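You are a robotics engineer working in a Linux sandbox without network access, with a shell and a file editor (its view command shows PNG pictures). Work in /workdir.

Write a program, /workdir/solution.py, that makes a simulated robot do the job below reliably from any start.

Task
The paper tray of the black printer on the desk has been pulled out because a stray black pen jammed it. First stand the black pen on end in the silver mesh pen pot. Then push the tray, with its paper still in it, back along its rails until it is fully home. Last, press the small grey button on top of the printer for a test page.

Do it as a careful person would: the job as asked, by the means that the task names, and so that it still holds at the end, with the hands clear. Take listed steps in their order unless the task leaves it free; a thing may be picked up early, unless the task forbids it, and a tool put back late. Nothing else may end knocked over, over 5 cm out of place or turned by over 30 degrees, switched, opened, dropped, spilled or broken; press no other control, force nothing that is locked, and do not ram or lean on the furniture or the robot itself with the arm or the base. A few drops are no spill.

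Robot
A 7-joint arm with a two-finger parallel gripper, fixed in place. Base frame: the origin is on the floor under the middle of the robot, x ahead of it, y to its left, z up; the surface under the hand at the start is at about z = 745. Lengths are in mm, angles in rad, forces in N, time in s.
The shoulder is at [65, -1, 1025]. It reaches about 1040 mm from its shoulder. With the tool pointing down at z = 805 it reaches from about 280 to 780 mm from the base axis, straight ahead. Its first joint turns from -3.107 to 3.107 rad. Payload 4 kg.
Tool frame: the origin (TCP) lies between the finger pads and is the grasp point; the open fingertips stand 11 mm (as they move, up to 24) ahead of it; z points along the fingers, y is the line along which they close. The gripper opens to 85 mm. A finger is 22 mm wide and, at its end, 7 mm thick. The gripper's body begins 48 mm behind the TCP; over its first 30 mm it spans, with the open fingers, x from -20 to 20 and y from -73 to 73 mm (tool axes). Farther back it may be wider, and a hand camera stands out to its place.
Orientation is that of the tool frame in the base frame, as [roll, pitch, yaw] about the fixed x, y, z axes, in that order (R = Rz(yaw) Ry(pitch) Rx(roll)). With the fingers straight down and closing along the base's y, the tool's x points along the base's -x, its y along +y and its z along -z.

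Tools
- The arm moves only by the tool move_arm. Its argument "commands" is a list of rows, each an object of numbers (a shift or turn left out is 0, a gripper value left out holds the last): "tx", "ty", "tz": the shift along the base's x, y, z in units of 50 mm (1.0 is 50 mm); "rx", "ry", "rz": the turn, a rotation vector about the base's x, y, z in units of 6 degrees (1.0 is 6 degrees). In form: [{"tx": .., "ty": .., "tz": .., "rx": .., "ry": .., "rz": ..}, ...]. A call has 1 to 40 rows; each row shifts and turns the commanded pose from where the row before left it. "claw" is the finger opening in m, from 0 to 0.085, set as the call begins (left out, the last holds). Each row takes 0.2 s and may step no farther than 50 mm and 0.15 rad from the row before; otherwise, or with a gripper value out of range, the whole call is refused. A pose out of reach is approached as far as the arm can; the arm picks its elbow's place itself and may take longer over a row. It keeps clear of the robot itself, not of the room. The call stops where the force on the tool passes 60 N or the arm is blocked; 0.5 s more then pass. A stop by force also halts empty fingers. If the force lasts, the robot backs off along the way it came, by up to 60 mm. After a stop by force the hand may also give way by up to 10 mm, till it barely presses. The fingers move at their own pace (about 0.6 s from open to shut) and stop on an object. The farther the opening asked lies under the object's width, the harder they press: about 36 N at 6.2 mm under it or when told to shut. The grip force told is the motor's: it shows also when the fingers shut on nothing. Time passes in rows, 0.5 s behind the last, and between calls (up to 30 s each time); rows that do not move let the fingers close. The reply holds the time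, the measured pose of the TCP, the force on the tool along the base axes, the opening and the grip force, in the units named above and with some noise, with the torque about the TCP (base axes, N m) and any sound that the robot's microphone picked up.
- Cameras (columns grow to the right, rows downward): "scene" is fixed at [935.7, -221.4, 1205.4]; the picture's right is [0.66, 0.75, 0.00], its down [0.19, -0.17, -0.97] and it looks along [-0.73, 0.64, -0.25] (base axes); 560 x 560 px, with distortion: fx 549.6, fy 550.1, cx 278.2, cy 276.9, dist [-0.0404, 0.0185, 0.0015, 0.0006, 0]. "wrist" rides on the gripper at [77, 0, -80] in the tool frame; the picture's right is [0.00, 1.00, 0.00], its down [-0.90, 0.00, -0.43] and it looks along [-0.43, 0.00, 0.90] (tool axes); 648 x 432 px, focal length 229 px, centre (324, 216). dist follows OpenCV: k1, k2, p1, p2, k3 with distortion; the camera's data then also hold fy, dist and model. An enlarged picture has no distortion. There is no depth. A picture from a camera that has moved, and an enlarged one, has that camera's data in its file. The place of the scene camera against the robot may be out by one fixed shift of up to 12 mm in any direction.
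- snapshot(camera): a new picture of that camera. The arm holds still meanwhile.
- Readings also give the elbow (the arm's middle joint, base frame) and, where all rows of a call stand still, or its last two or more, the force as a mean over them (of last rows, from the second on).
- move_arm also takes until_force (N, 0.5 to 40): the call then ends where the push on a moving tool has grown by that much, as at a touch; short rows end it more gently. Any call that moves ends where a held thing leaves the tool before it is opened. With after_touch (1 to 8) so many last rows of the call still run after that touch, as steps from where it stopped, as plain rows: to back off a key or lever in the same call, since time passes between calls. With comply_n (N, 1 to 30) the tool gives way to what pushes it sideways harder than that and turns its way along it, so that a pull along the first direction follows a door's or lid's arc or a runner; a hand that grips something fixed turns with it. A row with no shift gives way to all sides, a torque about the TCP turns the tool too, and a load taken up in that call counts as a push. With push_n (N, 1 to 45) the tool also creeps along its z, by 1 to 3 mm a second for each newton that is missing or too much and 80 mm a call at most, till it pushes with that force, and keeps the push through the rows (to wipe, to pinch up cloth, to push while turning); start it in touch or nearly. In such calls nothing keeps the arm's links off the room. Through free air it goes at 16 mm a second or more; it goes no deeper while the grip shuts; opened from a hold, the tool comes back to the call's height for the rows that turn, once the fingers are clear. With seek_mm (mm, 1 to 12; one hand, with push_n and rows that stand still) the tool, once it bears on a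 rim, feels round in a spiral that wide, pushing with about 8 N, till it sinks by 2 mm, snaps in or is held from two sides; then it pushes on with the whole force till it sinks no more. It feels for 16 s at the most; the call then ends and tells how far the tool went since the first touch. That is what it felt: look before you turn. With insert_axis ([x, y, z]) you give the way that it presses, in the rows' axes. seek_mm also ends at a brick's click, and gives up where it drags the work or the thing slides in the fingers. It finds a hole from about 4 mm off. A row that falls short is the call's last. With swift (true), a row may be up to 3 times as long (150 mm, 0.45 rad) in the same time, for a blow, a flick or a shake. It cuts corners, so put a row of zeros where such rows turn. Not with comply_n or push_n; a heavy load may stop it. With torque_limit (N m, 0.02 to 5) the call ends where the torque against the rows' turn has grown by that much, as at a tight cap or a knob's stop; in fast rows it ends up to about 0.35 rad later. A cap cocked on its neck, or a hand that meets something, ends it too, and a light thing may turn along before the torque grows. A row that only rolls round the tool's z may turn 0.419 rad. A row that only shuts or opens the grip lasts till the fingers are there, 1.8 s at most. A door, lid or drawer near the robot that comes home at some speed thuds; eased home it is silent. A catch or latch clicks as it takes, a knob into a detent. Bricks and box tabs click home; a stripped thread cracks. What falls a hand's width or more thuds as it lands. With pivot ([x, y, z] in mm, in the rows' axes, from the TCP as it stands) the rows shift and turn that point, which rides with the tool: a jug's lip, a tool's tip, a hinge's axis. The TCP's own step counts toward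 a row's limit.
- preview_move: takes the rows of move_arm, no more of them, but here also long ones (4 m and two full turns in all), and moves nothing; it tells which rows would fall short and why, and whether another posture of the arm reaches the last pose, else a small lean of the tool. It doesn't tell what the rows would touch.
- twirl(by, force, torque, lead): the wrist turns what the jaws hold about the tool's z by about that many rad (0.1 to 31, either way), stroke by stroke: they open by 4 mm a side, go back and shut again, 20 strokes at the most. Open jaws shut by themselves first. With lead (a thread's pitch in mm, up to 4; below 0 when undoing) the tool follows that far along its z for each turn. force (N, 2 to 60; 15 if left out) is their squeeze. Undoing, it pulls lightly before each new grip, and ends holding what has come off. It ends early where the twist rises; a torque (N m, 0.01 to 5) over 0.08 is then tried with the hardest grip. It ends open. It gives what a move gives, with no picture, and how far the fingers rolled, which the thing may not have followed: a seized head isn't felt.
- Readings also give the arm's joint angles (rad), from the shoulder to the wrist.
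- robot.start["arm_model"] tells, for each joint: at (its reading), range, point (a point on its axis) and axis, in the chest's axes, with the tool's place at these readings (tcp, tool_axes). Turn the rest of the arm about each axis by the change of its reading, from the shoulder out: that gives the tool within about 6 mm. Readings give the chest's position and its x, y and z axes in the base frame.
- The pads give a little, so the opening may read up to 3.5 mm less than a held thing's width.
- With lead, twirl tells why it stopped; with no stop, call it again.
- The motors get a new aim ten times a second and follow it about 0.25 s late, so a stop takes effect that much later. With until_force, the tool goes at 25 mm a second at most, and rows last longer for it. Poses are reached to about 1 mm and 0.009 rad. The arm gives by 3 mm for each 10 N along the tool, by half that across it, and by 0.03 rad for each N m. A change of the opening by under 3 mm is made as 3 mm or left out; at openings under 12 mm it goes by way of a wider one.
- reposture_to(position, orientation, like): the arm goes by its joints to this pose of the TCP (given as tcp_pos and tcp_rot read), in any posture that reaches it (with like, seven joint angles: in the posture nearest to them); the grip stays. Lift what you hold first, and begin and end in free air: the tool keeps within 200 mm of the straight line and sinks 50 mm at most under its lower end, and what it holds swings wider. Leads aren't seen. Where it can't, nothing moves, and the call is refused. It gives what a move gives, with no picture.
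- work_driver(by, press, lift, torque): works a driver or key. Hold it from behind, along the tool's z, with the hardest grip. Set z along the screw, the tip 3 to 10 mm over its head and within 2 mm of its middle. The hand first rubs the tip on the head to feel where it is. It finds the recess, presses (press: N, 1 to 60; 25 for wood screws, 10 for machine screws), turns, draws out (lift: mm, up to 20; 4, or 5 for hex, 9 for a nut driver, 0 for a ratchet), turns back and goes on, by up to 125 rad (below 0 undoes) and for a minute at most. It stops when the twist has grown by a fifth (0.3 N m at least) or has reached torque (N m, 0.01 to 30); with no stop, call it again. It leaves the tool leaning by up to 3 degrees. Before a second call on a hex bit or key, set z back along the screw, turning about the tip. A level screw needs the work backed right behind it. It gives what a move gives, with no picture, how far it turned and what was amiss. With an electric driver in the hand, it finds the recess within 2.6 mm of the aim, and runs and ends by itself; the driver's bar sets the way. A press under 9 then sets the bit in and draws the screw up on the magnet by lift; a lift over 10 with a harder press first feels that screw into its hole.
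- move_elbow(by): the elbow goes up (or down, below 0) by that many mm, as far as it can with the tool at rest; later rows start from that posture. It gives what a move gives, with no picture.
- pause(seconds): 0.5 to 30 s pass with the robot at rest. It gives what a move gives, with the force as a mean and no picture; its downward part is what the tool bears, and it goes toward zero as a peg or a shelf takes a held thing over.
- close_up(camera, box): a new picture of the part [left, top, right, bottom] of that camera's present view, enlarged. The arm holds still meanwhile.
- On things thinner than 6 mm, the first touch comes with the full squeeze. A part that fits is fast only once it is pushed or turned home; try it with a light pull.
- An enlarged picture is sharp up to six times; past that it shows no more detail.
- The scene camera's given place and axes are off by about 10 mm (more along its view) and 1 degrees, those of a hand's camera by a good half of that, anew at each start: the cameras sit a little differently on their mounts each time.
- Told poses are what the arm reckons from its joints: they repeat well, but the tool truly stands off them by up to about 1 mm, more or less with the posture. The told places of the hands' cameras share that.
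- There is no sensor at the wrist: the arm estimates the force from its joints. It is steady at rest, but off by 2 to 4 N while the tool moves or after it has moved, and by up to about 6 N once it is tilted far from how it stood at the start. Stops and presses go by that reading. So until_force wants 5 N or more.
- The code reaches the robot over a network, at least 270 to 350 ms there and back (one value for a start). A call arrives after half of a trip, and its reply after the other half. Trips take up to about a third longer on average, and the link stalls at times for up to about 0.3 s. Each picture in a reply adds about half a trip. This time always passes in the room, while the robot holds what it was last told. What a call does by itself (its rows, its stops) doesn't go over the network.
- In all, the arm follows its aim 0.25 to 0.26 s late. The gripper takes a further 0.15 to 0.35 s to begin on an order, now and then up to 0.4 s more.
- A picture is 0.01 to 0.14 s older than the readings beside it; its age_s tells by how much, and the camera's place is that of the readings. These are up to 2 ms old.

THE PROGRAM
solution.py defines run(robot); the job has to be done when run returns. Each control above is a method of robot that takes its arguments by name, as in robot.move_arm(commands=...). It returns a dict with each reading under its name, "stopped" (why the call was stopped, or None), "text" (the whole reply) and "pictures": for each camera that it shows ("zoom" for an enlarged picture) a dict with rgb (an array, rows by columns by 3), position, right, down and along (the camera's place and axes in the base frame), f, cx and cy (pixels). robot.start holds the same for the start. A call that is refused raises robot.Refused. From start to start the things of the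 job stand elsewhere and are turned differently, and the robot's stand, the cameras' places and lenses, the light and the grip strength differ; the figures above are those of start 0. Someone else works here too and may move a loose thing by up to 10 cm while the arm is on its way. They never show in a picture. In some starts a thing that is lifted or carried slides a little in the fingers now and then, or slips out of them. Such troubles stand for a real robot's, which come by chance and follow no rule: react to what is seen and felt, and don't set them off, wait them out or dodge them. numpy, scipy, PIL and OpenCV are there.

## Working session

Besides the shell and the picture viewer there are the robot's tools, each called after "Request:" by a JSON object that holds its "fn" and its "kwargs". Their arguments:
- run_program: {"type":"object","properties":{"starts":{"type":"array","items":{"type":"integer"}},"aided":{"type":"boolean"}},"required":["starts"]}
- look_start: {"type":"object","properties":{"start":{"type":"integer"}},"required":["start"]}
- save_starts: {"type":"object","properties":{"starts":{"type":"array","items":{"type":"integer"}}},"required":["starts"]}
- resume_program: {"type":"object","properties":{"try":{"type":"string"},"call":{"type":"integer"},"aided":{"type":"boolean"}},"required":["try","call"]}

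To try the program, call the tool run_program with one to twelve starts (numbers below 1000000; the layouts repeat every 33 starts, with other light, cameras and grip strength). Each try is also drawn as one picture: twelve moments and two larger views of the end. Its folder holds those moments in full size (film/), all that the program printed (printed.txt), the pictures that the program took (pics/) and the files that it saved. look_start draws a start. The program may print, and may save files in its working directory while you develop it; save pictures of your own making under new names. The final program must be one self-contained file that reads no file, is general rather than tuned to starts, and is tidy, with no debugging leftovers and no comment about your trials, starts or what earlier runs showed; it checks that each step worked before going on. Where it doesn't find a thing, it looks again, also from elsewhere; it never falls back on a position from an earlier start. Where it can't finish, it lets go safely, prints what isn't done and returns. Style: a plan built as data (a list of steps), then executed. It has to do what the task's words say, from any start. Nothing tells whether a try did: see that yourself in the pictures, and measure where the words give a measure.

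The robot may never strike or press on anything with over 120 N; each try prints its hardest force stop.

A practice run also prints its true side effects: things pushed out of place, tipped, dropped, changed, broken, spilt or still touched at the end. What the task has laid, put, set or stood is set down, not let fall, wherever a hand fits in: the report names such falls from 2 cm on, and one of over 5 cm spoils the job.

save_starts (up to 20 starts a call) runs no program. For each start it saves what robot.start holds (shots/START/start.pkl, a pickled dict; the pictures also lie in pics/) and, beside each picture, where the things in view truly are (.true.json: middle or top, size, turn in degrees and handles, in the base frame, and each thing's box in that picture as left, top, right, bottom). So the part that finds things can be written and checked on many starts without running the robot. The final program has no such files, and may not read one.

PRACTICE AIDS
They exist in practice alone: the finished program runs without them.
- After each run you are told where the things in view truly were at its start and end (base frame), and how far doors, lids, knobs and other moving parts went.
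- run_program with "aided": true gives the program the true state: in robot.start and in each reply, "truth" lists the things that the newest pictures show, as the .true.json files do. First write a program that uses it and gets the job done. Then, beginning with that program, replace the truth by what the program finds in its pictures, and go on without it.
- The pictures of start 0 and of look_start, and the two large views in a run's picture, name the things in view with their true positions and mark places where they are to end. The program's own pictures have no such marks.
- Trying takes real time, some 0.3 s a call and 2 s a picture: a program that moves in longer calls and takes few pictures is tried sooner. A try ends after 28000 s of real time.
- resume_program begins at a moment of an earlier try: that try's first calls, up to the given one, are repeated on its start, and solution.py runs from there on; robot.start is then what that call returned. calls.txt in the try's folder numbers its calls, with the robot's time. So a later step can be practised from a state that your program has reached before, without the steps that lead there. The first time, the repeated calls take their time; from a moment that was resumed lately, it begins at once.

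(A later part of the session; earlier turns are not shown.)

```bash
cd /workdir && sed -n 1,420p solution.py
```

```text
"""Stand the stray pen in the pen pot, push the paper tray home and press the print button.

Lengths are in mm, angles in rad and forces in N. Things on the printer are given in the
tray frame: its origin lies on the floor under the middle of the paper's front edge, with
x to the right, y into the printer and z up.
"""
import contextlib
import itertools
from collections import namedtuple

import cv2
import numpy as np
from scipy.optimize import least_squares, minimize
from scipy.spatial.transform import Rotation

UP = np.array([0.0, 0.0, 1.0])

# Dimensions of the things.
DESK_Z = 745.0
PAPER_Z, PAPER_HALF = DESK_Z + 37.0, 105.4
WALL_Z, WALL_INNER, WALL_OUTER = DESK_Z + 47.5, 108.0, 113.0
PLATE_Z, PLATE_HALF, PLATE_FRONT, PLATE_BACK = DESK_Z + 62.0, 126.0, -20.5, -5.0
HANDLE_Z, HANDLE_HALF, HANDLE_FRONT = DESK_Z + 40.0, 56.0, -51.0
HANDLE_HOME = -30.3  # the handle's front against the printer's face, with the tray home
FACE_FARTHEST = 225.0  # how much paper shows with the tray just short of its outer stop
SLOT_Z, BODY_Z, PILLAR_Z = DESK_Z + 67.0, DESK_Z + 163.0, DESK_Z + 215.0
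PRINTER_HALF, PRINTER_DEPTH = 190.0, 380.0
BUTTON_X, BUTTON_BEHIND, BUTTON_Z, BUTTON_RADIUS = -157.0, 49.5, DESK_Z + 223.0, 11.0
PEN_LENGTH, BARREL_LENGTH, PEN_RADIUS = 142.0, 114.0, 5.0
POT_RADIUS, POT_FLOOR_Z, POT_RIM_Z = 40.0, DESK_Z + 3.5, DESK_Z + 98.0

# Dimensions of the hand, in the tool frame.
TIP, PAD_HALF, PAD_THICK = 24.0, 11.0, 7.0
CORNER = np.array([-PAD_HALF, 0.0, TIP])  # the lowest point of fingers that are tipped forward
FINGER_BACK = CORNER - [0.0, 0.0, 11.0]  # where the fingers bear on the handle
CAMERA_AT = np.array([77.0, 0.0, -81.0])
OPEN, RELEASE = 85.0, 28.0

# Lengths of moves, and the lean with which the pen is let go.
HOVER, ABOVE_POT, RAKE = 60.0, 125.0, 50.0
LEAN = np.radians(10)

# The greyness (see there) that parts the desk's wood from silver and white.
WOOD_GREY = 0.67


class Failure(Exception):
    """A step did not work; it may be tried again."""


# ---------------------------------------------------------------- geometry

Pose = namedtuple("Pose", "p R")


def unit(v):
    return v / np.linalg.norm(v, axis=-1, keepdims=True)


def turn(axis, angle):
    return Rotation.from_rotvec(unit(np.asarray(axis, float)) * angle).as_matrix()


def heading(angle):
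    return np.array([np.cos(angle), np.sin(angle), 0.0])


def level(v):
    return np.array([v[0], v[1], 0.0])


def at_height(p, z):
    return np.array([p[0], p[1], z])


def shifted(pose, by):
    return Pose(pose.p + by, pose.R)


def leaning(towards, pitch, roll=0.0):
    """Tool axes with x along the level direction `towards`, the fingers tipped that way by pitch."""
    upright = np.column_stack([towards, np.cross(-UP, towards), -UP])
    return upright @ turn([1, 0, 0], roll) @ turn([0, 1, 0], -pitch).T


class Tray:
    """The tray frame, and the distance `face` from its origin to the printer's face."""

    def __init__(self, x, y, yaw, face):
        self.values = np.array([x, y, yaw, face], float)
        self.origin, self.face = np.array([x, y, 0.0]), face
        self.right, self.inward = heading(yaw), heading(yaw + np.pi / 2)
        self.axes = np.column_stack([self.right, self.inward, UP])

    def world(self, local):
        return np.asarray(local, float) @ self.axes.T + self.origin

    def local(self, world):
        return (np.asarray(world, float) - self.origin) @ self.axes

    def pushed(self, by):
        x, y, _ = self.origin + by * self.inward
        return Tray(x, y, self.values[2], self.face - by)

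    def boxes(self):
        """The tray and the printer as (low corner, high corner) in the tray frame."""
        face, back = self.face, self.face + PRINTER_DEPTH
        spans = [(-HANDLE_HALF, HANDLE_HALF, HANDLE_FRONT, PLATE_FRONT, HANDLE_Z - 5, HANDLE_Z + 5),
                 (-PLATE_HALF, PLATE_HALF, PLATE_FRONT, PLATE_BACK, DESK_Z, PLATE_Z),
                 (-WALL_OUTER, WALL_OUTER, PLATE_BACK, back, DESK_Z, PAPER_Z - 5),
                 (-WALL_OUTER, -WALL_INNER, PLATE_BACK, back, DESK_Z, WALL_Z),
                 (WALL_INNER, WALL_OUTER, PLATE_BACK, back, DESK_Z, WALL_Z),
                 (-PLATE_HALF, PLATE_HALF, face, back, SLOT_Z, BODY_Z),
                 (-PRINTER_HALF, -PLATE_HALF, face, back, DESK_Z, PILLAR_Z),
                 (PLATE_HALF, PRINTER_HALF, face, back, DESK_Z, PILLAR_Z)]
        return [(np.array(span[0::2]), np.array(span[1::2])) for span in spans]

    def hides(self, eye, points, margin):
        """Whether the tray or the printer stands between the eye and each point."""
        eye = self.local(eye)
        sight = self.local(points) - eye + 1e-9
        hidden = np.zeros(points.shape[:-1], bool)
        for low, high in self.boxes():
            a, b = (low - margin - eye) / sight, (high + margin - eye) / sight
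            enter, leave = np.minimum(a, b).max(axis=-1), np.maximum(a, b).min(axis=-1)
            hidden |= (enter < leave) & (enter < 1) & (leave > 0)
        return hidden

    def distance(self, points):
        """Distance of each point from the walls and the printer; negative inside."""
        local = self.local(points)
        nearest = np.full(local.shape[:-1], np.inf)
        for low, high in self.boxes():
            out = np.maximum(low - local, local - high)
            outside = np.linalg.norm(np.maximum(out, 0), axis=-1)
            nearest = np.minimum(nearest, outside + np.minimum(out.max(axis=-1), 0))
        return nearest


def pot_distance(pot, points, filled=False):
    """Distance of each point from the pot's wall, or from the room that it takes with the pen in it."""
    radius = np.linalg.norm(points[..., :2] - pot[:2], axis=-1)
    beside = radius - POT_RADIUS - 10 if filled else np.abs(radius - POT_RADIUS + 2) - 2
    above = points[..., 2] - (POT_FLOOR_Z + PEN_LENGTH if filled else POT_RIM_Z)
    return np.hypot(np.maximum(beside, 0), np.maximum(above, 0))


def box_edges(xs, ys, zs, spacing):
    grids = [np.linspace(a, b, int(abs(b - a) / spacing) + 2) for a, b in (xs, ys, zs)]
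    index = np.array(list(itertools.product(*(range(len(g)) for g in grids))))
    on_edge = ((index == 0) | (index == [len(g) - 1 for g in grids])).sum(axis=1) >= 2
    return np.column_stack([g[index[on_edge, i]] for i, g in enumerate(grids)])


def finger_points(opening):
    """Points on both fingers, in the tool frame."""
    half = opening / 2
    one = np.vstack([box_edges((-PAD_HALF, PAD_HALF), (half, half + PAD_THICK), (-13, TIP), 6),
                     box_edges((-7, 7), (half + PAD_THICK, half + 13), (-20, TIP - 7), 8)])
    return np.vstack([one, one * [1, -1, 1]])


def body_points(opening):
    """Points on the finger links, the gripper's body, the cameras and the wrist, in the tool frame."""
    half = opening / 2
    around = np.linspace(0, 2 * np.pi, 16, endpoint=False)
    rings = [np.column_stack([r * np.cos(around), r * np.sin(around), np.full(16, z)])
             for z, r in ((-100, 38), (-130, 38), (-160, 38), (-200, 38), (-250, 42), (-300, 50))]
    return np.vstack(rings + [box_edges((-14, 14), (-half - 30, half + 30), (-40, -18), 20),
                              box_edges((-20, 20), (-half - 13, half + 13), (-90, -22), 25),
                              box_edges((-14, 14), (-67, 67), (-88, -58), 25),
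                              box_edges((-56, -33), (-18, 18), (-127, -85), 25),
                              box_edges((62, 98), (-20, 20), (-122, -85), 25),
                              box_edges((35, 79), (-46, 46), (-168, -142), 25)])


def hand_points(opening):
    return np.vstack([finger_points(opening), body_points(opening)])


def placed(pose, points):
    return points @ pose.R.T + pose.p


# ---------------------------------------------------------------- the arm

class Arm:
    """Moves the tool along smooth paths that keep the last joint within its range."""

    def __init__(self, robot):
        self.robot, self.state = robot, robot.start
        model = robot.start["arm_model"]
        joints = np.array(model["point"])
        self.shoulder = np.array(robot.start["chest position"]) + at_height(joints[0], joints[1][2])
        self.upper = np.linalg.norm(joints[3] - joints[1])
        self.fore = np.linalg.norm(joints[5] - joints[3])
        self.hand = np.linalg.norm(model["tcp"] - joints[5])

    @property
    def pose(self):
        return Pose(np.array(self.state["tcp_pos"], float),
                    Rotation.from_euler("xyz", self.state["tcp_rot"]).as_matrix())

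    @property
    def width(self):
        return self.state["width"]

    def outward(self, p):
        return unit(level(p - self.shoulder))

    def forearm(self, p, z):
        """The forearm's direction with the elbow up, and the wrist's distance from the shoulder."""
        span = p - self.hand * z - self.shoulder
        reach = np.linalg.norm(span)
        along = span / reach
        cosine = np.clip((reach ** 2 + self.fore ** 2 - self.upper ** 2) / (2 * reach * self.fore), -1, 1)
        return cosine * along - np.sqrt(1 - cosine ** 2) * unit(UP - along[2] * along), reach

    def spun(self, p, z, spin):
        """The pose with the tool along z and the last joint at spin."""
        forearm, _ = self.forearm(p, z)
        x = turn(-z, spin) @ unit(forearm - (forearm @ z) * z)
        return Pose(p, np.column_stack([x, np.cross(z, x), z]))

    def spin(self, pose):
        zero = self.spun(pose.p, pose.R[:, 2], 0.0).R
        return np.arctan2(-pose.R[:, 0] @ zero[:, 1], pose.R[:, 0] @ zero[:, 0])

    def ease(self, pose):
        """How far the pose is from the limits of the arm: below 0 out of reach, 1 at ease."""
        forearm, reach = self.forearm(pose.p, pose.R[:, 2])
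        bend = np.arccos(np.clip(forearm @ pose.R[:, 2], -1, 1))
        wrist = pose.p - self.hand * pose.R[:, 2]
        elbow_ahead = (wrist - self.fore * forearm - self.shoulder) @ self.outward(wrist)
        return min(1.0, (self.upper + self.fore - 10 - reach) / 30, (reach - 290) / 80, (elbow_ahead + 150) / 200,
                   (1.98 - bend) / 0.25, (bend - 0.2) / 0.25, (2.95 - abs(self.spin(pose))) / 0.3)

    def drawn_up(self, pose, height, back):
        """The pose raised to at least that height and drawn back towards the robot."""
        return shifted(pose, max(height - pose.p[2], 0) * UP - back * self.outward(pose.p))

    def viewing(self, target, distance, lean, spin):
        """The pose from which the hand camera sees the target ahead of the fingers."""
        z = unit(np.tan(lean) * self.outward(target) - UP)
        p = target - distance * z
        for _ in range(4):
            p = target - self.spun(p, z, spin).R @ (CAMERA_AT + distance * unit(np.array([-0.12, 0, 1])))
        return self.spun(p, z, spin)

    def path(self, start, spin, goal, step):
        """Poses along a straight line, with the tool's axis and the last joint turning evenly."""
        z0, z1 = start.R[:, 2], goal.R[:, 2]
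        spin_to = self.spin(goal)
        angle = np.arccos(np.clip(z0 @ z1, -1, 1)) + abs(spin_to - spin)
        count = int(np.ceil(max(np.linalg.norm(goal.p - start.p) / step, angle / (step / 350), 1)))
        shares = np.linspace(0, 1, count + 1)[1:]
        return [self.spun(start.p + s * (goal.p - start.p), unit(z0 + s * (z1 - z0)), spin + s * (spin_to - spin))
                for s in shares]

    def present_spin(self):
        spin = self.spin(self.pose)
        return spin + 2 * np.pi * np.round((self.state["joint angles"][6] - spin) / (2 * np.pi))

    def settle(self):
        """Bring back an elbow that has wandered towards the mast on the left or the joints' limits."""
        joints, pose = self.state["joint angles"], self.pose
        to_mast = joints[0] > 0.5 and joints[2] > 0.45
        if to_mast or abs(joints[2]) > (1.25 if joints[1] > 0 else 0.5):
            out = self.outward(pose.p - self.hand * pose.R[:, 2])
            like = [np.arctan2(out[1], out[0]), 0.3, 0.0, joints[3], 0.0, abs(joints[5]), self.spin(pose)]
            with contextlib.suppress(self.robot.Refused):
                self.state = self.robot.reposture_to(position=self.state["tcp_pos"], orientation=self.state["tcp_rot"],
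                                                     like=[float(angle) for angle in like])

    def follow(self, poses, **options):
        """Run through the poses; returns False if a call ended early."""
        rows = []
        for a, b in zip([self.pose] + poses, poses):
            shift, twist = b.p - a.p, Rotation.from_matrix(b.R @ a.R.T).as_rotvec()
            parts = int(max(np.linalg.norm(shift) / 48, np.linalg.norm(twist) / 0.14)) + 1
            values = np.concatenate([shift / 50, twist / np.radians(6)]) / parts
            rows += [dict(zip(("tx", "ty", "tz", "rx", "ry", "rz"), values.tolist()))] * parts
        for first in range(0, len(rows), 40):
            self.state = self.robot.move_arm(commands=rows[first:first + 40], **options)
            if self.state["stopped"]:
                return False
        return True

    def route(self, goals, step):
        poses, start, spin = [], self.pose, self.present_spin()
        for goal in goals:
            poses += self.path(start, spin, goal, step)
            start, spin = goal, self.spin(goal)
        return poses

    def go(self, *goals, step=35.0, **options):
        """Move through free air by way of the goals, and check the arrival."""
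        if not self.follow(self.route(goals, step), **options):
            raise Failure("the arm " + self.state["stopped"].split(";")[0])
        if not self.is_at(goals[-1], 1.5, 0.015):
            self.follow([goals[-1]])
        if not self.is_at(goals[-1], 4.0, 0.04):
            raise Failure("the arm could not reach its goal")

    def step(self, *shifts, step=10.0):
        """Shift the tool by each of the shifts in turn."""
        start = self.pose
        self.go(*[shifted(start, shift) for shift in np.cumsum(shifts, axis=0)], step=step)

    def is_at(self, goal, mm, rad):
        pose = self.pose
        twist = Rotation.from_matrix(goal.R @ pose.R.T).magnitude()
        return np.linalg.norm(goal.p - pose.p) < mm and twist < rad

    def feel(self, shift, force, step):
        """Shift the tool until it pushes with the force; returns the way that was left to go."""
        start = self.pose
        count = int(np.ceil(np.linalg.norm(shift) / step))
        if self.follow([shifted(start, shift * (i + 1) / count) for i in range(count)], until_force=force):
            return 0.0
        return max((start.p + shift - self.pose.p) @ unit(shift), 0.0)

    def touch_down(self, depth, slack, step=1.0):
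        """Lower the tool onto what is expected at that depth; returns how far above that it stopped."""
        expected = self.pose.p[2] - depth
        for force in (5, 8):
            self.feel((expected - slack - self.pose.p[2]) * UP, force, step)
            if self.pose.p[2] < expected + slack / 2:
                break
            self.follow([shifted(self.pose, 3 * UP)])
        return self.pose.p[2] - expected

    def grip(self, opening):
        self.state = self.robot.move_arm(commands=[{}] * 4, claw=opening / 1000)

# ---------------------------------------------------------------- pictures

class Picture:
    """A picture with its camera. `mount` is the camera's shift and turn off its told place."""

    def __init__(self, data, mount=None, hand=None, opening=OPEN):
        self.data, self.hand, self.opening = data, hand, opening
        self.rgb = np.asarray(data["rgb"], np.float32)
        self.level = np.percentile(self.rgb.max(axis=2), 90)
        self.remount(np.zeros(6) if mount is None else mount)
        self.free = np.full(self.rgb.shape[:2], 255, np.uint8)
        if hand is not None:
            self.hide_hand()

    def remount(self, mount):
        told = np.column_stack([self.data[key] for key in ("right", "down", "along")])
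        self.position = self.data["position"] + told @ mount[:3]
        self.axes = told @ Rotation.from_rotvec(mount[3:]).as_matrix()

    def hide_hand(self):
        half = self.opening / 2
        tip = TIP - 13 * (self.opening / OPEN) ** 3
        parts = [box_edges((-13, 13), (half - 1.5, half + 15), (-24, tip + 2), 50),
                 np.vstack([box_edges((-22, 22), (half - 1.5, half + 32), (-42, tip - 38), 50),
                            box_edges((-22, 22), (8, 76), (-75, -60), 80)])]
        for part, side in itertools.product(parts, (1, -1)):
            corners = self.pixels(placed(self.hand, part * [1, side, 1]))
            cv2.fillConvexPoly(self.free, cv2.convexHull(corners.astype(np.int32)), 0)
        self.free[-self.free.shape[0] // 10:] = 0

    def pixels(self, points):
        seen = (np.asarray(points, float) - self.position) @ self.axes
        depth = np.maximum(seen[..., 2], 1.0)
        x, y = np.clip(seen[..., 0] / depth, -9, 9), np.clip(seen[..., 1] / depth, -9, 9)
        if "dist" in self.data:
            k1, k2, p1, p2, k3 = self.data["dist"]
            r = np.minimum(x * x + y * y, 1.0)
            gain = 1 + r * (k1 + r * (k2 + r * k3))
            x, y = (x * gain + 2 * p1 * x * y + p2 * (r + 2 * x * x),
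                    y * gain + 2 * p2 * x * y + p1 * (r + 2 * y * y))
        f = self.data["f"]
        return np.stack([f * x + self.data["cx"], self.data.get("fy", f) * y + self.data["cy"]], -1) - 0.5

    def sample(self, points):
        """Colours at a two-dimensional array of points, and where these are in view."""
        where = self.pixels(points).astype(np.float32)
        return (cv2.remap(self.rgb, where, None, cv2.INTER_LINEAR),
                cv2.remap(self.free, where, None, cv2.INTER_LINEAR) > 250)

    def rays(self, points):
        """Directions to the points in the camera's own axes."""
        return unit((points - self.position) @ self.axes)

    def hits(self, rays, z):
        """Where rays in the camera's axes meet the height z."""
        directions = rays @ self.axes.T
        return self.position + directions * ((z - self.position[2]) / directions[..., 2])[..., None]


def grid(origin, a, b, a_values, b_values):
    """Points origin + i a + j b, with i along the columns and j along the rows."""
    return origin + np.asarray(a_values)[None, :, None] * a + np.asarray(b_values)[:, None, None] * b


def level_map(picture, centre, z, half, step):
    """The picture laid onto the height z: points, colours, and where they are in view."""
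    values = np.arange(-half, half + step / 2, step)
    points = grid(at_height(centre, z), heading(0), heading(np.pi / 2), values, values)
    return (points, *picture.sample(points))


def disc(radius):
    return cv2.getStructuringElement(cv2.MORPH_ELLIPSE, (2 * radius + 1, 2 * radius + 1))


def is_white(picture, rgb):
    brightest = rgb.max(axis=-1)
    return (rgb.min(axis=-1) > 0.7 * brightest) & (brightest > 0.45 * picture.level)


def is_dark(picture, rgb):
    return rgb.max(axis=-1) < 0.42 * picture.level


def papers(picture, centre, half, step):
```

```bash
cd /workdir && sed -n 420,830p solution.py
```

```text
def papers(picture, centre, half, step):
    """White patches with a dark frame at the height of the tray's paper: (score, outline), best first."""
    points, rgb, seen = level_map(picture, centre, PAPER_Z, half, step)
    white = cv2.morphologyEx((is_white(picture, rgb) & seen).astype(np.uint8), cv2.MORPH_OPEN, disc(int(6 / step)))
    dark = cv2.dilate((is_dark(picture, rgb) & seen).astype(np.uint8), disc(int(np.ceil(6 / step))))
    found = []
    for contour in cv2.findContours(white, cv2.RETR_EXTERNAL, cv2.CHAIN_APPROX_NONE)[0]:
        hull = cv2.convexHull(contour)
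        area, length = cv2.contourArea(hull) * step ** 2, max(cv2.minAreaRect(hull)[1]) * step
        if not 9000 < area < 70000 or length > 330:
            continue
        columns, rows = contour[:, 0].T
        open_view = cv2.erode(seen.astype(np.uint8), disc(2))[rows, columns] > 0
        framed = dark[rows, columns][open_view].sum() / max(open_view.sum(), 0.6 * len(rows))
        if framed > 0.6:
            found.append((framed * min(1.0, area / 30000), points[hull[:, 0, 1], hull[:, 0, 0]]))
    return sorted(found, key=lambda item: -item[0])


def rough_tray(picture, centre):
    """The tray from one picture that shows all its paper, or None."""
    for _, outline in papers(picture, centre, 330, 2.0):
        (x, y), size, degrees = cv2.minAreaRect(outline[:, :2].astype(np.float32))
        options = []
        for quarter in range(4):
            inward = heading(np.radians(degrees + 90 * quarter))
            depth, width = size if quarter % 2 == 0 else size[::-1]
            beyond = grid(np.array([x, y, PAPER_Z]), inward, np.cross(inward, UP),
                          depth / 2 + np.arange(45, 100, 5), np.arange(-100, 101, 5))
            rgb, seen = picture.sample(beyond)
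            darkness = (is_dark(picture, rgb) & seen).sum() / max(seen.sum(), 60)
            front = np.array([x, y, 0]) - inward * depth / 2
            lintel = picture.hits(picture.rays(at_height(front + inward * depth, PAPER_Z)), SLOT_Z)
            if abs(width - 2 * PAPER_HALF) < 20:
                yaw = np.radians(degrees + 90 * quarter - 90)
                options.append((darkness, Tray(front[0], front[1], yaw, (lintel - front) @ inward)))
        options.sort(key=lambda item: -item[0])
        if options and options[0][0] > 0.85 and all(other[0] < options[0][0] - 0.15 for other in options[1:]):
            return options[0][1]
    return None


def tray_edges(tray):
    """The paper's edges and the lintel above it, as (axis across the edge, sign outward, place, height)."""
    return [(0, -1, -PAPER_HALF, PAPER_Z), (0, 1, PAPER_HALF, PAPER_Z),
            (1, -1, 0.0, PAPER_Z), (1, 1, tray.face, SLOT_Z)]


def edge_rays(picture, tray, search):
    """For each of the tray's edges, rays to where the paper ends in the picture."""
    camera, found = tray.local(picture.position), []
    offsets = np.arange(-search, search, 0.25)
    for axis, sign, place, z in tray_edges(tray):
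        along = np.arange(15, tray.face - 30, 6.0) if axis == 0 else np.arange(-80, 81, 5.0)
        across = np.eye(3)[axis]
        points = tray.world(grid(place * across + z * UP, sign * across, np.eye(3)[1 - axis], offsets, along))
        rgb, seen = picture.sample(points)
        rays = []
        hidden = sign * (camera[axis] - place) > 15
        for line, profile, visible in zip(points, rgb[..., 2], seen):
            drop = np.convolve(profile, np.r_[-np.ones(6), np.ones(6)] / 6, "valid")
            at = int(np.argmax(drop)) + 6
            bright, dark = profile[max(at - 14, 0):at - 5].mean(), profile[at + 5:at + 14].mean()
            sharp = dark <= 0.45 * bright and bright >= 0.25 * picture.level
            if hidden or not visible.all() or not 12 < at < len(profile) - 12 or not sharp:
                continue
            share = np.clip((profile[at - 10:at + 10] - dark) / (bright - dark), 0, 1).sum()
            rays.append(picture.rays(line[at - 10] + (share - 0.5) * (line[1] - line[0])))
        found.append(np.array(rays).reshape(-1, 3))
    return found


def fit_tray(pictures, tray):
    """The tray and the hand camera's mount that suit all the pictures best, or None."""
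    mount = np.zeros(6)
    spread = np.array([4.0, 4.0, 7.0, 0.009, 0.009, 0.009])
    for search in (18, 8):
        rays = [edge_rays(picture, tray, search) for picture in pictures]

        def misfit(values):
            trial, errors = Tray(*values[:4]), [values[4:] / spread]
            for picture, edges in zip(pictures, rays):
                picture.remount(values[4:])
                for (axis, _, place, z), edge in zip(tray_edges(trial), edges):
                    errors.append(trial.local(picture.hits(edge, z))[:, axis] - place)
            return np.concatenate(errors)

        if min(sum(len(edges[k]) for edges in rays) for k in range(4)) < 20:
            return None
        values = least_squares(misfit, np.r_[tray.values, mount], loss="soft_l1", f_scale=0.7,
                               x_scale=np.r_[1, 1, 0.005, 1, spread / 4]).x
        error = np.median(np.abs(misfit(values)[6:]))
        tray, mount = Tray(*values[:4]), values[4:]
    return (tray, mount) if error < 1.0 else None



def tray_slide(picture, tray):
    """How far in from its supposed place the tray is seen, if it is there or farther out; else None."""
    places = tray.local(picture.hits(edge_rays(picture, tray, 32)[2], PAPER_Z))[:, 1]
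    return np.median(places[places < 5]) if np.sum(places < 5) > 6 else None

Pen = namedtuple("Pen", "centre axis floor")


def darkness_map(rgb, usable, shaded, step):
    """From 0 to 1: how much darker than its surroundings each point of a narrow thing is.

    What is not usable counts as bright surroundings, except where it is shaded.
    """
    value = rgb.max(axis=-1)
    value = np.where(usable | shaded, value, np.percentile(value[usable], 70)).astype(np.float32)
    ground = cv2.morphologyEx(cv2.blur(value, (3, 3)), cv2.MORPH_CLOSE, disc(int(13 / step)))
    return (np.clip((0.75 - value / np.maximum(ground, 1)) / 0.4, 0, 1) * usable).astype(np.float32)


def fit_barrel(spots, dark, part):
    """Middle and direction of the bar that best covers the dark spots of one part."""
    middle = spots[part].mean(axis=0)
    axis = np.linalg.svd(spots[part] - middle, full_matrices=False)[2][0]
    near = np.abs((spots - middle) @ [-axis[1], axis[0]]) < 22
    near &= np.abs((spots - middle) @ axis) < BARREL_LENGTH
    spots, gain = spots[near], dark[near] - 0.5

    def place(values):
        angle = np.arctan2(axis[1], axis[0]) + values[2] / 60
        return middle + values[0] * axis + values[1] * np.array([-axis[1], axis[0]]), heading(angle)[:2]

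    def loss(values):
        centre, along = place(values)
        length, width = np.abs((spots - centre) @ along), np.abs((spots - centre) @ [-along[1], along[0]])
        cover = np.clip((BARREL_LENGTH / 2 - length) / 3 + 0.5, 0, 1) * np.clip((PEN_RADIUS - width) / 2 + 0.5, 0, 1)
        return -cover @ gain + 0.002 * values[0] ** 2

    first = min(([slide, side, 0.0] for slide in range(-40, 41, 5) for side in (-3, 0, 3)), key=loss)
    simplex = first + np.vstack([np.zeros(3), np.diag([4.0, 1.5, 1.5])])
    return place(minimize(loss, first, method="Nelder-Mead", options={"initial_simplex": simplex, "xatol": 0.05}).x)


def lying_pen(picture, tray, floor, centre, half):
    """The pen lying on the paper or on the desk (by the floor's height) near centre, or None."""
    on_paper = floor == PAPER_Z
    step = 1.0 if half < 200 else 1.5
    points, rgb, usable = level_map(picture, centre, floor + PEN_RADIUS, half, step)
    covered = tray.hides(picture.position, points, 1.0 if on_paper else 3.0)
    usable &= ~covered
    under = tray.local(picture.hits(picture.rays(points), floor))
    if on_paper:
        usable &= (np.abs(under[..., 0]) < PAPER_HALF - 1.5) & (under[..., 1] > 1.5)
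    else:
        loose_dark = (is_dark(picture, rgb) & ~covered).astype(np.uint8)
        broad_dark = cv2.morphologyEx(loose_dark, cv2.MORPH_OPEN, disc(int(13 / step)))
        usable &= (under[..., 1] < tray.face + 20) & (cv2.dilate(broad_dark, disc(int(6 / step))) == 0)
    if usable.sum() < 2000:
        return None
    in_slot = (under[..., 1] > tray.face - 10) & (np.abs(under[..., 0]) < PAPER_HALF - 1.5)
    raw = darkness_map(rgb, usable, in_slot, step)
    dark = cv2.morphologyEx(raw, cv2.MORPH_CLOSE, disc(int(2 / step)))
    solid = cv2.morphologyEx((dark > 0.5).astype(np.uint8), cv2.MORPH_OPEN, disc(1))
    count, labels, stats, _ = cv2.connectedComponentsWithStats(cv2.dilate(solid, disc(int(3 / step))))
    spots, value, best = points[usable][:, :2], rgb.max(axis=-1), None
    for label in range(1, count):
        part = ((labels == label) & (solid > 0))[usable]
        if not 180 < part.sum() * step ** 2 < 2400 or np.hypot(*stats[label, 2:4]) * step > 190:
            continue
        middle, axis = fit_barrel(spots, dark[usable], part)
        length, side = np.abs((points[..., :2] - middle) @ axis), (points[..., :2] - middle) @ [-axis[1], axis[0]]
        inside = usable & (length < BARREL_LENGTH / 2 - 2) & (np.abs(side) < PEN_RADIUS - 1)
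        flanks = (length < PEN_LENGTH / 2) & (np.abs(np.abs(side) - 16) < 8)
        if not inside.any() or not flanks[usable].any():
            continue
        shown = inside.sum() * step ** 2 / ((BARREL_LENGTH - 4) * (2 * PEN_RADIUS - 2))
        fill = raw[inside].mean()
        if on_paper:
            alone = np.mean(value[flanks & usable] > 1.6 * np.median(value[inside])) > 0.8
        else:
            wood = wood_on_both(picture, rgb[flanks & usable & (side < 0)], rgb[flanks & usable & (side > 0)])
            black = np.median(value[inside]) < 0.37 * np.percentile(value[flanks & usable], 70)
            alone = wood + black * min(flanks[covered].sum(), wood) > 0.55 * 32 * PEN_LENGTH / step ** 2
        if alone and shown > (0.25 if on_paper else 0.45) and fill > 0.62 and (best is None or shown * fill > best[0]):
            best = shown * fill, Pen(at_height(middle, floor + PEN_RADIUS), at_height(axis, 0), floor)


def greyness(picture, rgb):
    """The share of blue, which is low on wood and high on silver and white."""
    return rgb[..., 2] / (rgb[..., 0] + 0.15 * picture.level)


def wood_on_both(picture, left, right):
    """How many of two sets of colours are wood; 0 if both show woods of different hues."""
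    woods = [rgb[(greyness(picture, rgb) < WOOD_GREY) & ~is_dark(picture, rgb)] for rgb in (left, right)]
    if min(map(len, woods)) < 0.2 * max(map(len, woods)) + 1:
        return sum(map(len, woods))
    hues = [np.median(wood[:, 1] / wood[:, 0]) for wood in woods]
    return sum(map(len, woods)) if abs(hues[0] - hues[1]) < 0.05 else 0


def grey_map(picture, centre, z, half, step):
    """Points at the height z and their greyness, which is NaN where they are dark or out of view."""
    points, rgb, seen = level_map(picture, centre, z, half, step)
    return points, np.where(seen & ~is_dark(picture, rgb), greyness(picture, rgb), np.nan).astype(np.float32)


def ring_mean(values, seen, inner, outer, step):
    """Around each map point: the mean of the values seen in a ring, and the share of it that is seen."""
    reach = np.arange(-int(outer / step) - 1, int(outer / step) + 2) * step
    radius = np.hypot(*np.meshgrid(reach, reach))
    ring = ((radius >= inner) & (radius <= outer)).astype(np.float32)
    share = cv2.filter2D(seen.astype(np.float32), -1, ring / ring.sum(), borderType=cv2.BORDER_CONSTANT)
    total = cv2.filter2D(values * seen, -1, ring / ring.sum(), borderType=cv2.BORDER_CONSTANT)
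    return total / np.maximum(share, 0.05), share


def pot_in(picture, centre, half, least=0.6):
    """The middle of the pot within half of centre, from its silver rim and floor, or None."""
    step = 1.0 if half < 200 else 2.0
    points, grey = grey_map(picture, centre, POT_RIM_Z - 2, half + 50, step)
    rim = cv2.dilate(np.nan_to_num(grey), disc(1)) + 0 * grey
    votes, count = np.zeros((2, *grey.shape), np.float32)
    for spoke in circle(np.zeros(3), 0, [1 / step])[0, :, 1::-1]:
        on, beside = (np.roll(values, -np.rint(radius * spoke).astype(int), (0, 1))
                      for values, radius in ((rim, POT_RADIUS - 2), (grey, POT_RADIUS + 4)))
        votes += np.nan_to_num(np.clip((on - beside - 0.04) / 0.1, 0, 1)) * (beside < WOOD_GREY)
        count += np.isfinite(on - beside)
    score = cv2.GaussianBlur(votes / np.maximum(count, 30), (0, 0), 1.0)
    _, floor = grey_map(picture, centre, POT_FLOOR_Z, half + 50, step)
    floor, share = ring_mean(np.nan_to_num(floor), np.isfinite(floor), 0, POT_RADIUS - 12, step)
    score[(share > 0.3) & (floor < WOOD_GREY - 0.1)] = 0
    score[np.linalg.norm((points - centre)[..., :2], axis=-1) > half] = 0
    best = np.unravel_index(np.argmax(score), score.shape)
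    return at_height(points[best], DESK_Z) if score[best] > least else None


def circle(centre, z, radii):
    angles = np.linspace(0, 2 * np.pi, 48, endpoint=False)
    spokes = np.column_stack([np.cos(angles), np.sin(angles), 0 * angles])
    return at_height(centre, z) + np.asarray(radii, float)[:, None, None] * spokes


def pen_stands(picture, pot):
    """Whether a dark line leans from the pot's floor over its rim."""
    feet = np.vstack([circle(pot, POT_FLOOR_Z, [8, 16, 24, 31])[:, ::3].reshape(-1, 3), at_height(pot, POT_FLOOR_Z)])
    rests = circle(pot, POT_RIM_Z, [0, 15, 26, 31, 34]).reshape(-1, 3)
    along = unit(rests[None] - feet[:, None])[:, :, None]
    lines = (feet[:, None, None] + along * np.linspace(40, 122, 20)[:, None]).reshape(-1, 20, 3)
    rgb, seen = picture.sample(lines)
    around, _ = picture.sample(circle(pot, POT_RIM_Z, [45, 55]))
    dark = seen & (rgb.max(axis=-1) < 0.55 * np.median(around.max(axis=-1)))
    return dark.mean(axis=1).max() > 0.7


def pen_has_shifted(picture, foot, along):
    """Whether the background shows where the held pen's barrel should be, near its foot (tool frame)."""
    places, sides = np.arange(-60.0, -25), np.arange(-22, 22.1, 0.5)
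    rgb, seen = picture.sample(placed(picture.hand, grid(foot, np.eye(3)[1], along, sides, places)))
    value = rgb.max(axis=-1)
    flank = np.median(value[:, np.abs(sides) > 12], axis=1)
    clear = seen.all(axis=1) & (flank > 0.35 * picture.level)
    width = (value < 0.6 * flank[:, None])[:, np.abs(sides) < 12].sum(axis=1) * 0.5
    return np.sum(clear & (width < 1.5)) > 4


def button_in(picture, expected):
    """The middle of the round grey button near its expected place, or None."""
    points, rgb, seen = level_map(picture, expected, BUTTON_Z, 45, 0.5)
    value = rgb.mean(axis=-1)
    value = np.minimum(value, np.percentile(value, 96.5))
    inside, share = ring_mean(value, seen, 0, BUTTON_RADIUS, 0.5)
    around, _ = ring_mean(value, seen, BUTTON_RADIUS + 1, BUTTON_RADIUS + 6, 0.5)
    near = np.linalg.norm(points - expected, axis=-1) < 18
    contrast = np.where(near & (share > 0.95), inside - around, 0)
    best = np.unravel_index(np.argmax(contrast), contrast.shape)
    return points[best] if contrast[best] > 0.3 * inside[best] > 0 else None


def tray_lamp_lit(picture, tray, button):
    """Whether the orange lamp behind the button, which tells of an open tray, is lit."""
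    rgb, _ = picture.sample(grid(at_height(button, PILLAR_Z), tray.right, tray.inward,
                                 np.arange(-12, 13), np.arange(22, 80)))
    return np.mean(rgb[..., 0] > 215) > 0.012


def page_printed(picture, tray):
    """Whether a white page lies in the printer's output bin."""
    rgb, seen = picture.sample(tray.world(grid(BODY_Z * UP, np.eye(3)[0], np.eye(3)[1],
                                               np.arange(-70, 71, 2), tray.face + np.arange(30, 160, 2))))
    return seen.sum() > 500 and np.mean(is_white(picture, rgb)[seen]) > 0.4



# ---------------------------------------------------------------- choosing poses

Grasp = namedtuple("Grasp", "pose opening grip along length")


def pen_points(grasp):
    """Points along the held pen from its top to its foot, in the tool frame."""
    return grasp.grip + np.linspace(grasp.length - PEN_LENGTH, grasp.length, 15)[:, None] * grasp.along


def cheapest(options):
    """The choice of the cheapest (cost, choice), or None."""
    return min(options, key=lambda option: option[0], default=(0, None))[1]


def holding(grasp, along, ahead):
    """Tool axes that point the held pen's foot along a direction in the upright plane through `ahead`."""
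    side = np.sign(grasp.along[0]) * np.cross(-UP, ahead)
    held = np.column_stack([grasp.along, [0, 1, 0], np.cross(grasp.along, [0, 1, 0])])
    return np.column_stack([along, side, np.cross(along, side)]) @ held.T


def grasps(arm, clearance, pen, facing):
    """Ways to take the pen near one end, with the fingers tipped towards the other, as (cost, grasp).

    The hand camera is on the side of the pen's far end if facing is 1, and on the other if it is -1.
    """
    holds = [(35, 45), (25, 45), (45, 45), (15, 45), (35, 38), (25, 38), (45, 38), (35, 30), (45, 30)]
    for opening in (28, 20):
        fingers, body = finger_points(opening), body_points(opening)
        for sign, (pitch, offset), roll in itertools.product((1, -1), holds, (0, -5, 5)):
            along = sign * pen.axis
            R = leaning(facing * along, facing * np.radians(pitch), np.radians(roll))
            grip = pen.centre - offset * along
            down = np.cross(along, R[:, 1])
            p = grip - R @ (CORNER * [facing, 1, 1])
            pose = Pose(p + down * (pen.floor + 0.5 - (p + fingers @ R.T)[:, 2].min()) / down[2], R)
            ease = min(arm.ease(pose), arm.ease(shifted(pose, HOVER * UP)))
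            near, far = clearance(placed(pose, fingers)), clearance(placed(pose, body))
            far = min(far, placed(pose, body)[:, 2].min() - pen.floor)
            if ease > 0 and near > 2.5 and far > 6:
                cost = (2 * (1 - ease) + abs(pitch - 33) / 15 + abs(roll) / 5 + (45 - offset) / 12
                        + (28 - opening) / 8 + max(0, 8 - near) / 3 + max(0, 18 - far) / 6)
                yield cost, Grasp(pose, opening, (grip - pose.p) @ R, along @ R, offset + PEN_LENGTH / 2)


def rakes(arm, clearance, pen, goal, margin):
    """Ways to slide the shut fingertips in behind the pen and pull it towards the goal, as (cost, (pose, pull))."""
    across = np.cross(pen.axis, UP)
    across *= np.sign((goal - pen.centre) @ across)
    fingers, body = finger_points(0), body_points(0)
    for pitch, swing, twist in itertools.product((0.15, 0.4, 0.6, 0.8), range(0, 360, 30), (0, 90, -90, 180)):
        R = leaning(turn(UP, np.radians(swing)) @ across, pitch) @ turn(UP, np.radians(twist))
        tips, behind = fingers @ R.T, unit(np.cross(R[:, 2], pen.axis))
        behind *= -np.sign(behind @ across)
        for offset, gap in itertools.product((0, -25, 25, -42, 42, -55, 55), (2 * margin, margin)):
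            p = at_height(pen.centre + offset * pen.axis - TIP * R[:, 2], pen.floor + 1 - tips[:, 2].min())
            p += across * (PEN_RADIUS + gap - ((p + tips - pen.centre) @ behind).min()) / (across @ behind)
            pose = Pose(p, R)
            if clearance(p + tips) < margin or arm.ease(pose) <= 0:
                continue
            way = [shifted(pose, by) for by in (0, -15 * R[:, 2], -RAKE * R[:, 2], RAKE * across)]
            near, far = (clearance(np.vstack([placed(stop, points) for stop in way])) for points in (fingers, body))
            far = min(far, placed(pose, body)[:, 2].min() - pen.floor)
            ease = min(map(arm.ease, way))
            if ease > 0 and near > margin and far > 8:
                cost = (2 * (1 - ease) + abs(offset) / 25 + pitch + abs(twist) / 180
                        + max(0, 6 - gap) / 3 + max(0, 6 - near) / 3 + max(0, 18 - far) / 6)
                yield cost, (pose, RAKE * across)


def placements(arm, tray, pot, grasp):
    """Poses that stand the held pen on the pot's floor, leaning to the far rim, as (cost, pose)."""
    foot, hand = pen_points(grasp)[-1], hand_points(RELEASE)
    for azimuth, from_rim in itertools.product(np.radians(np.arange(0, 360, 10)), (12, 15, 18)):
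        R = holding(grasp, np.sin(LEAN) * heading(azimuth) - np.cos(LEAN) * UP, heading(azimuth))
        aside = POT_RADIUS - from_rim - (POT_RIM_Z - POT_FLOOR_Z) * np.tan(LEAN)
        pose = Pose(at_height(pot, POT_FLOOR_Z) - aside * heading(azimuth) - R @ foot, R)
        ease = min(arm.ease(pose), arm.ease(shifted(pose, ABOVE_POT * UP)))
        room, gap = tray.distance(placed(pose, hand)).min(), pot_distance(pot, placed(pose, hand)).min()
        if ease > 0 and room > 15:
            cost = (4 * (1 - ease) + abs(arm.spin(pose) - arm.present_spin()) + from_rim / 10
                    + max(0, 60 - room) / 10 + max(0, 6 - gap))
            yield cost, pose


def layings(arm, clearance, middle, grasp):
    """Poses that lay the held pen level with its middle at the given point, as (cost, pose)."""
    hand = hand_points(RELEASE)
    for along in map(heading, np.radians(np.arange(0, 360, 15))):
        R = holding(grasp, along, along)
        pose = Pose(middle - R @ pen_points(grasp).mean(axis=0), R)
        ease = min(arm.ease(pose), arm.ease(shifted(pose, ABOVE_POT * UP)))
        room = clearance(placed(shifted(pose, 15 * UP), hand))
        if ease > 0 and clearance(placed(pose, hand)) > 2.5:
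            yield 2 * (1 - ease) + abs(arm.spin(pose)) / 2 + max(0, 20 - room) / 3, pose


# ---------------------------------------------------------------- the job

class Job:
    """What is known about the things, and the steps of the plan."""

    def __init__(self, robot):
        self.robot, self.arm = robot, Arm(robot)
        self.mount = np.zeros(6)
        self.tray = self.pot = self.pen = self.grasp = self.stand = self.button = None
        self.pen_in_pot = self.pot_rechecked = self.tray_touched = False

    # Looking and moving.

    def look(self):
        reply = self.robot.snapshot(camera="wrist")
        return Picture(reply["pictures"]["wrist"], self.mount, self.arm.pose, self.arm.width)

    def view(self, target, distance, lean=0.2, spin=None):
        """A picture of the target from above, with the hand tipped as far as the arm needs."""
        spin = np.clip(self.arm.present_spin(), -2.2, 2.2) if spin is None else spin
        poses = [self.arm.viewing(target, distance, lean + more, spin)
                 for more in (0, 0.1, -0.1, 0.2, -0.2, 0.35, -0.35)]
```

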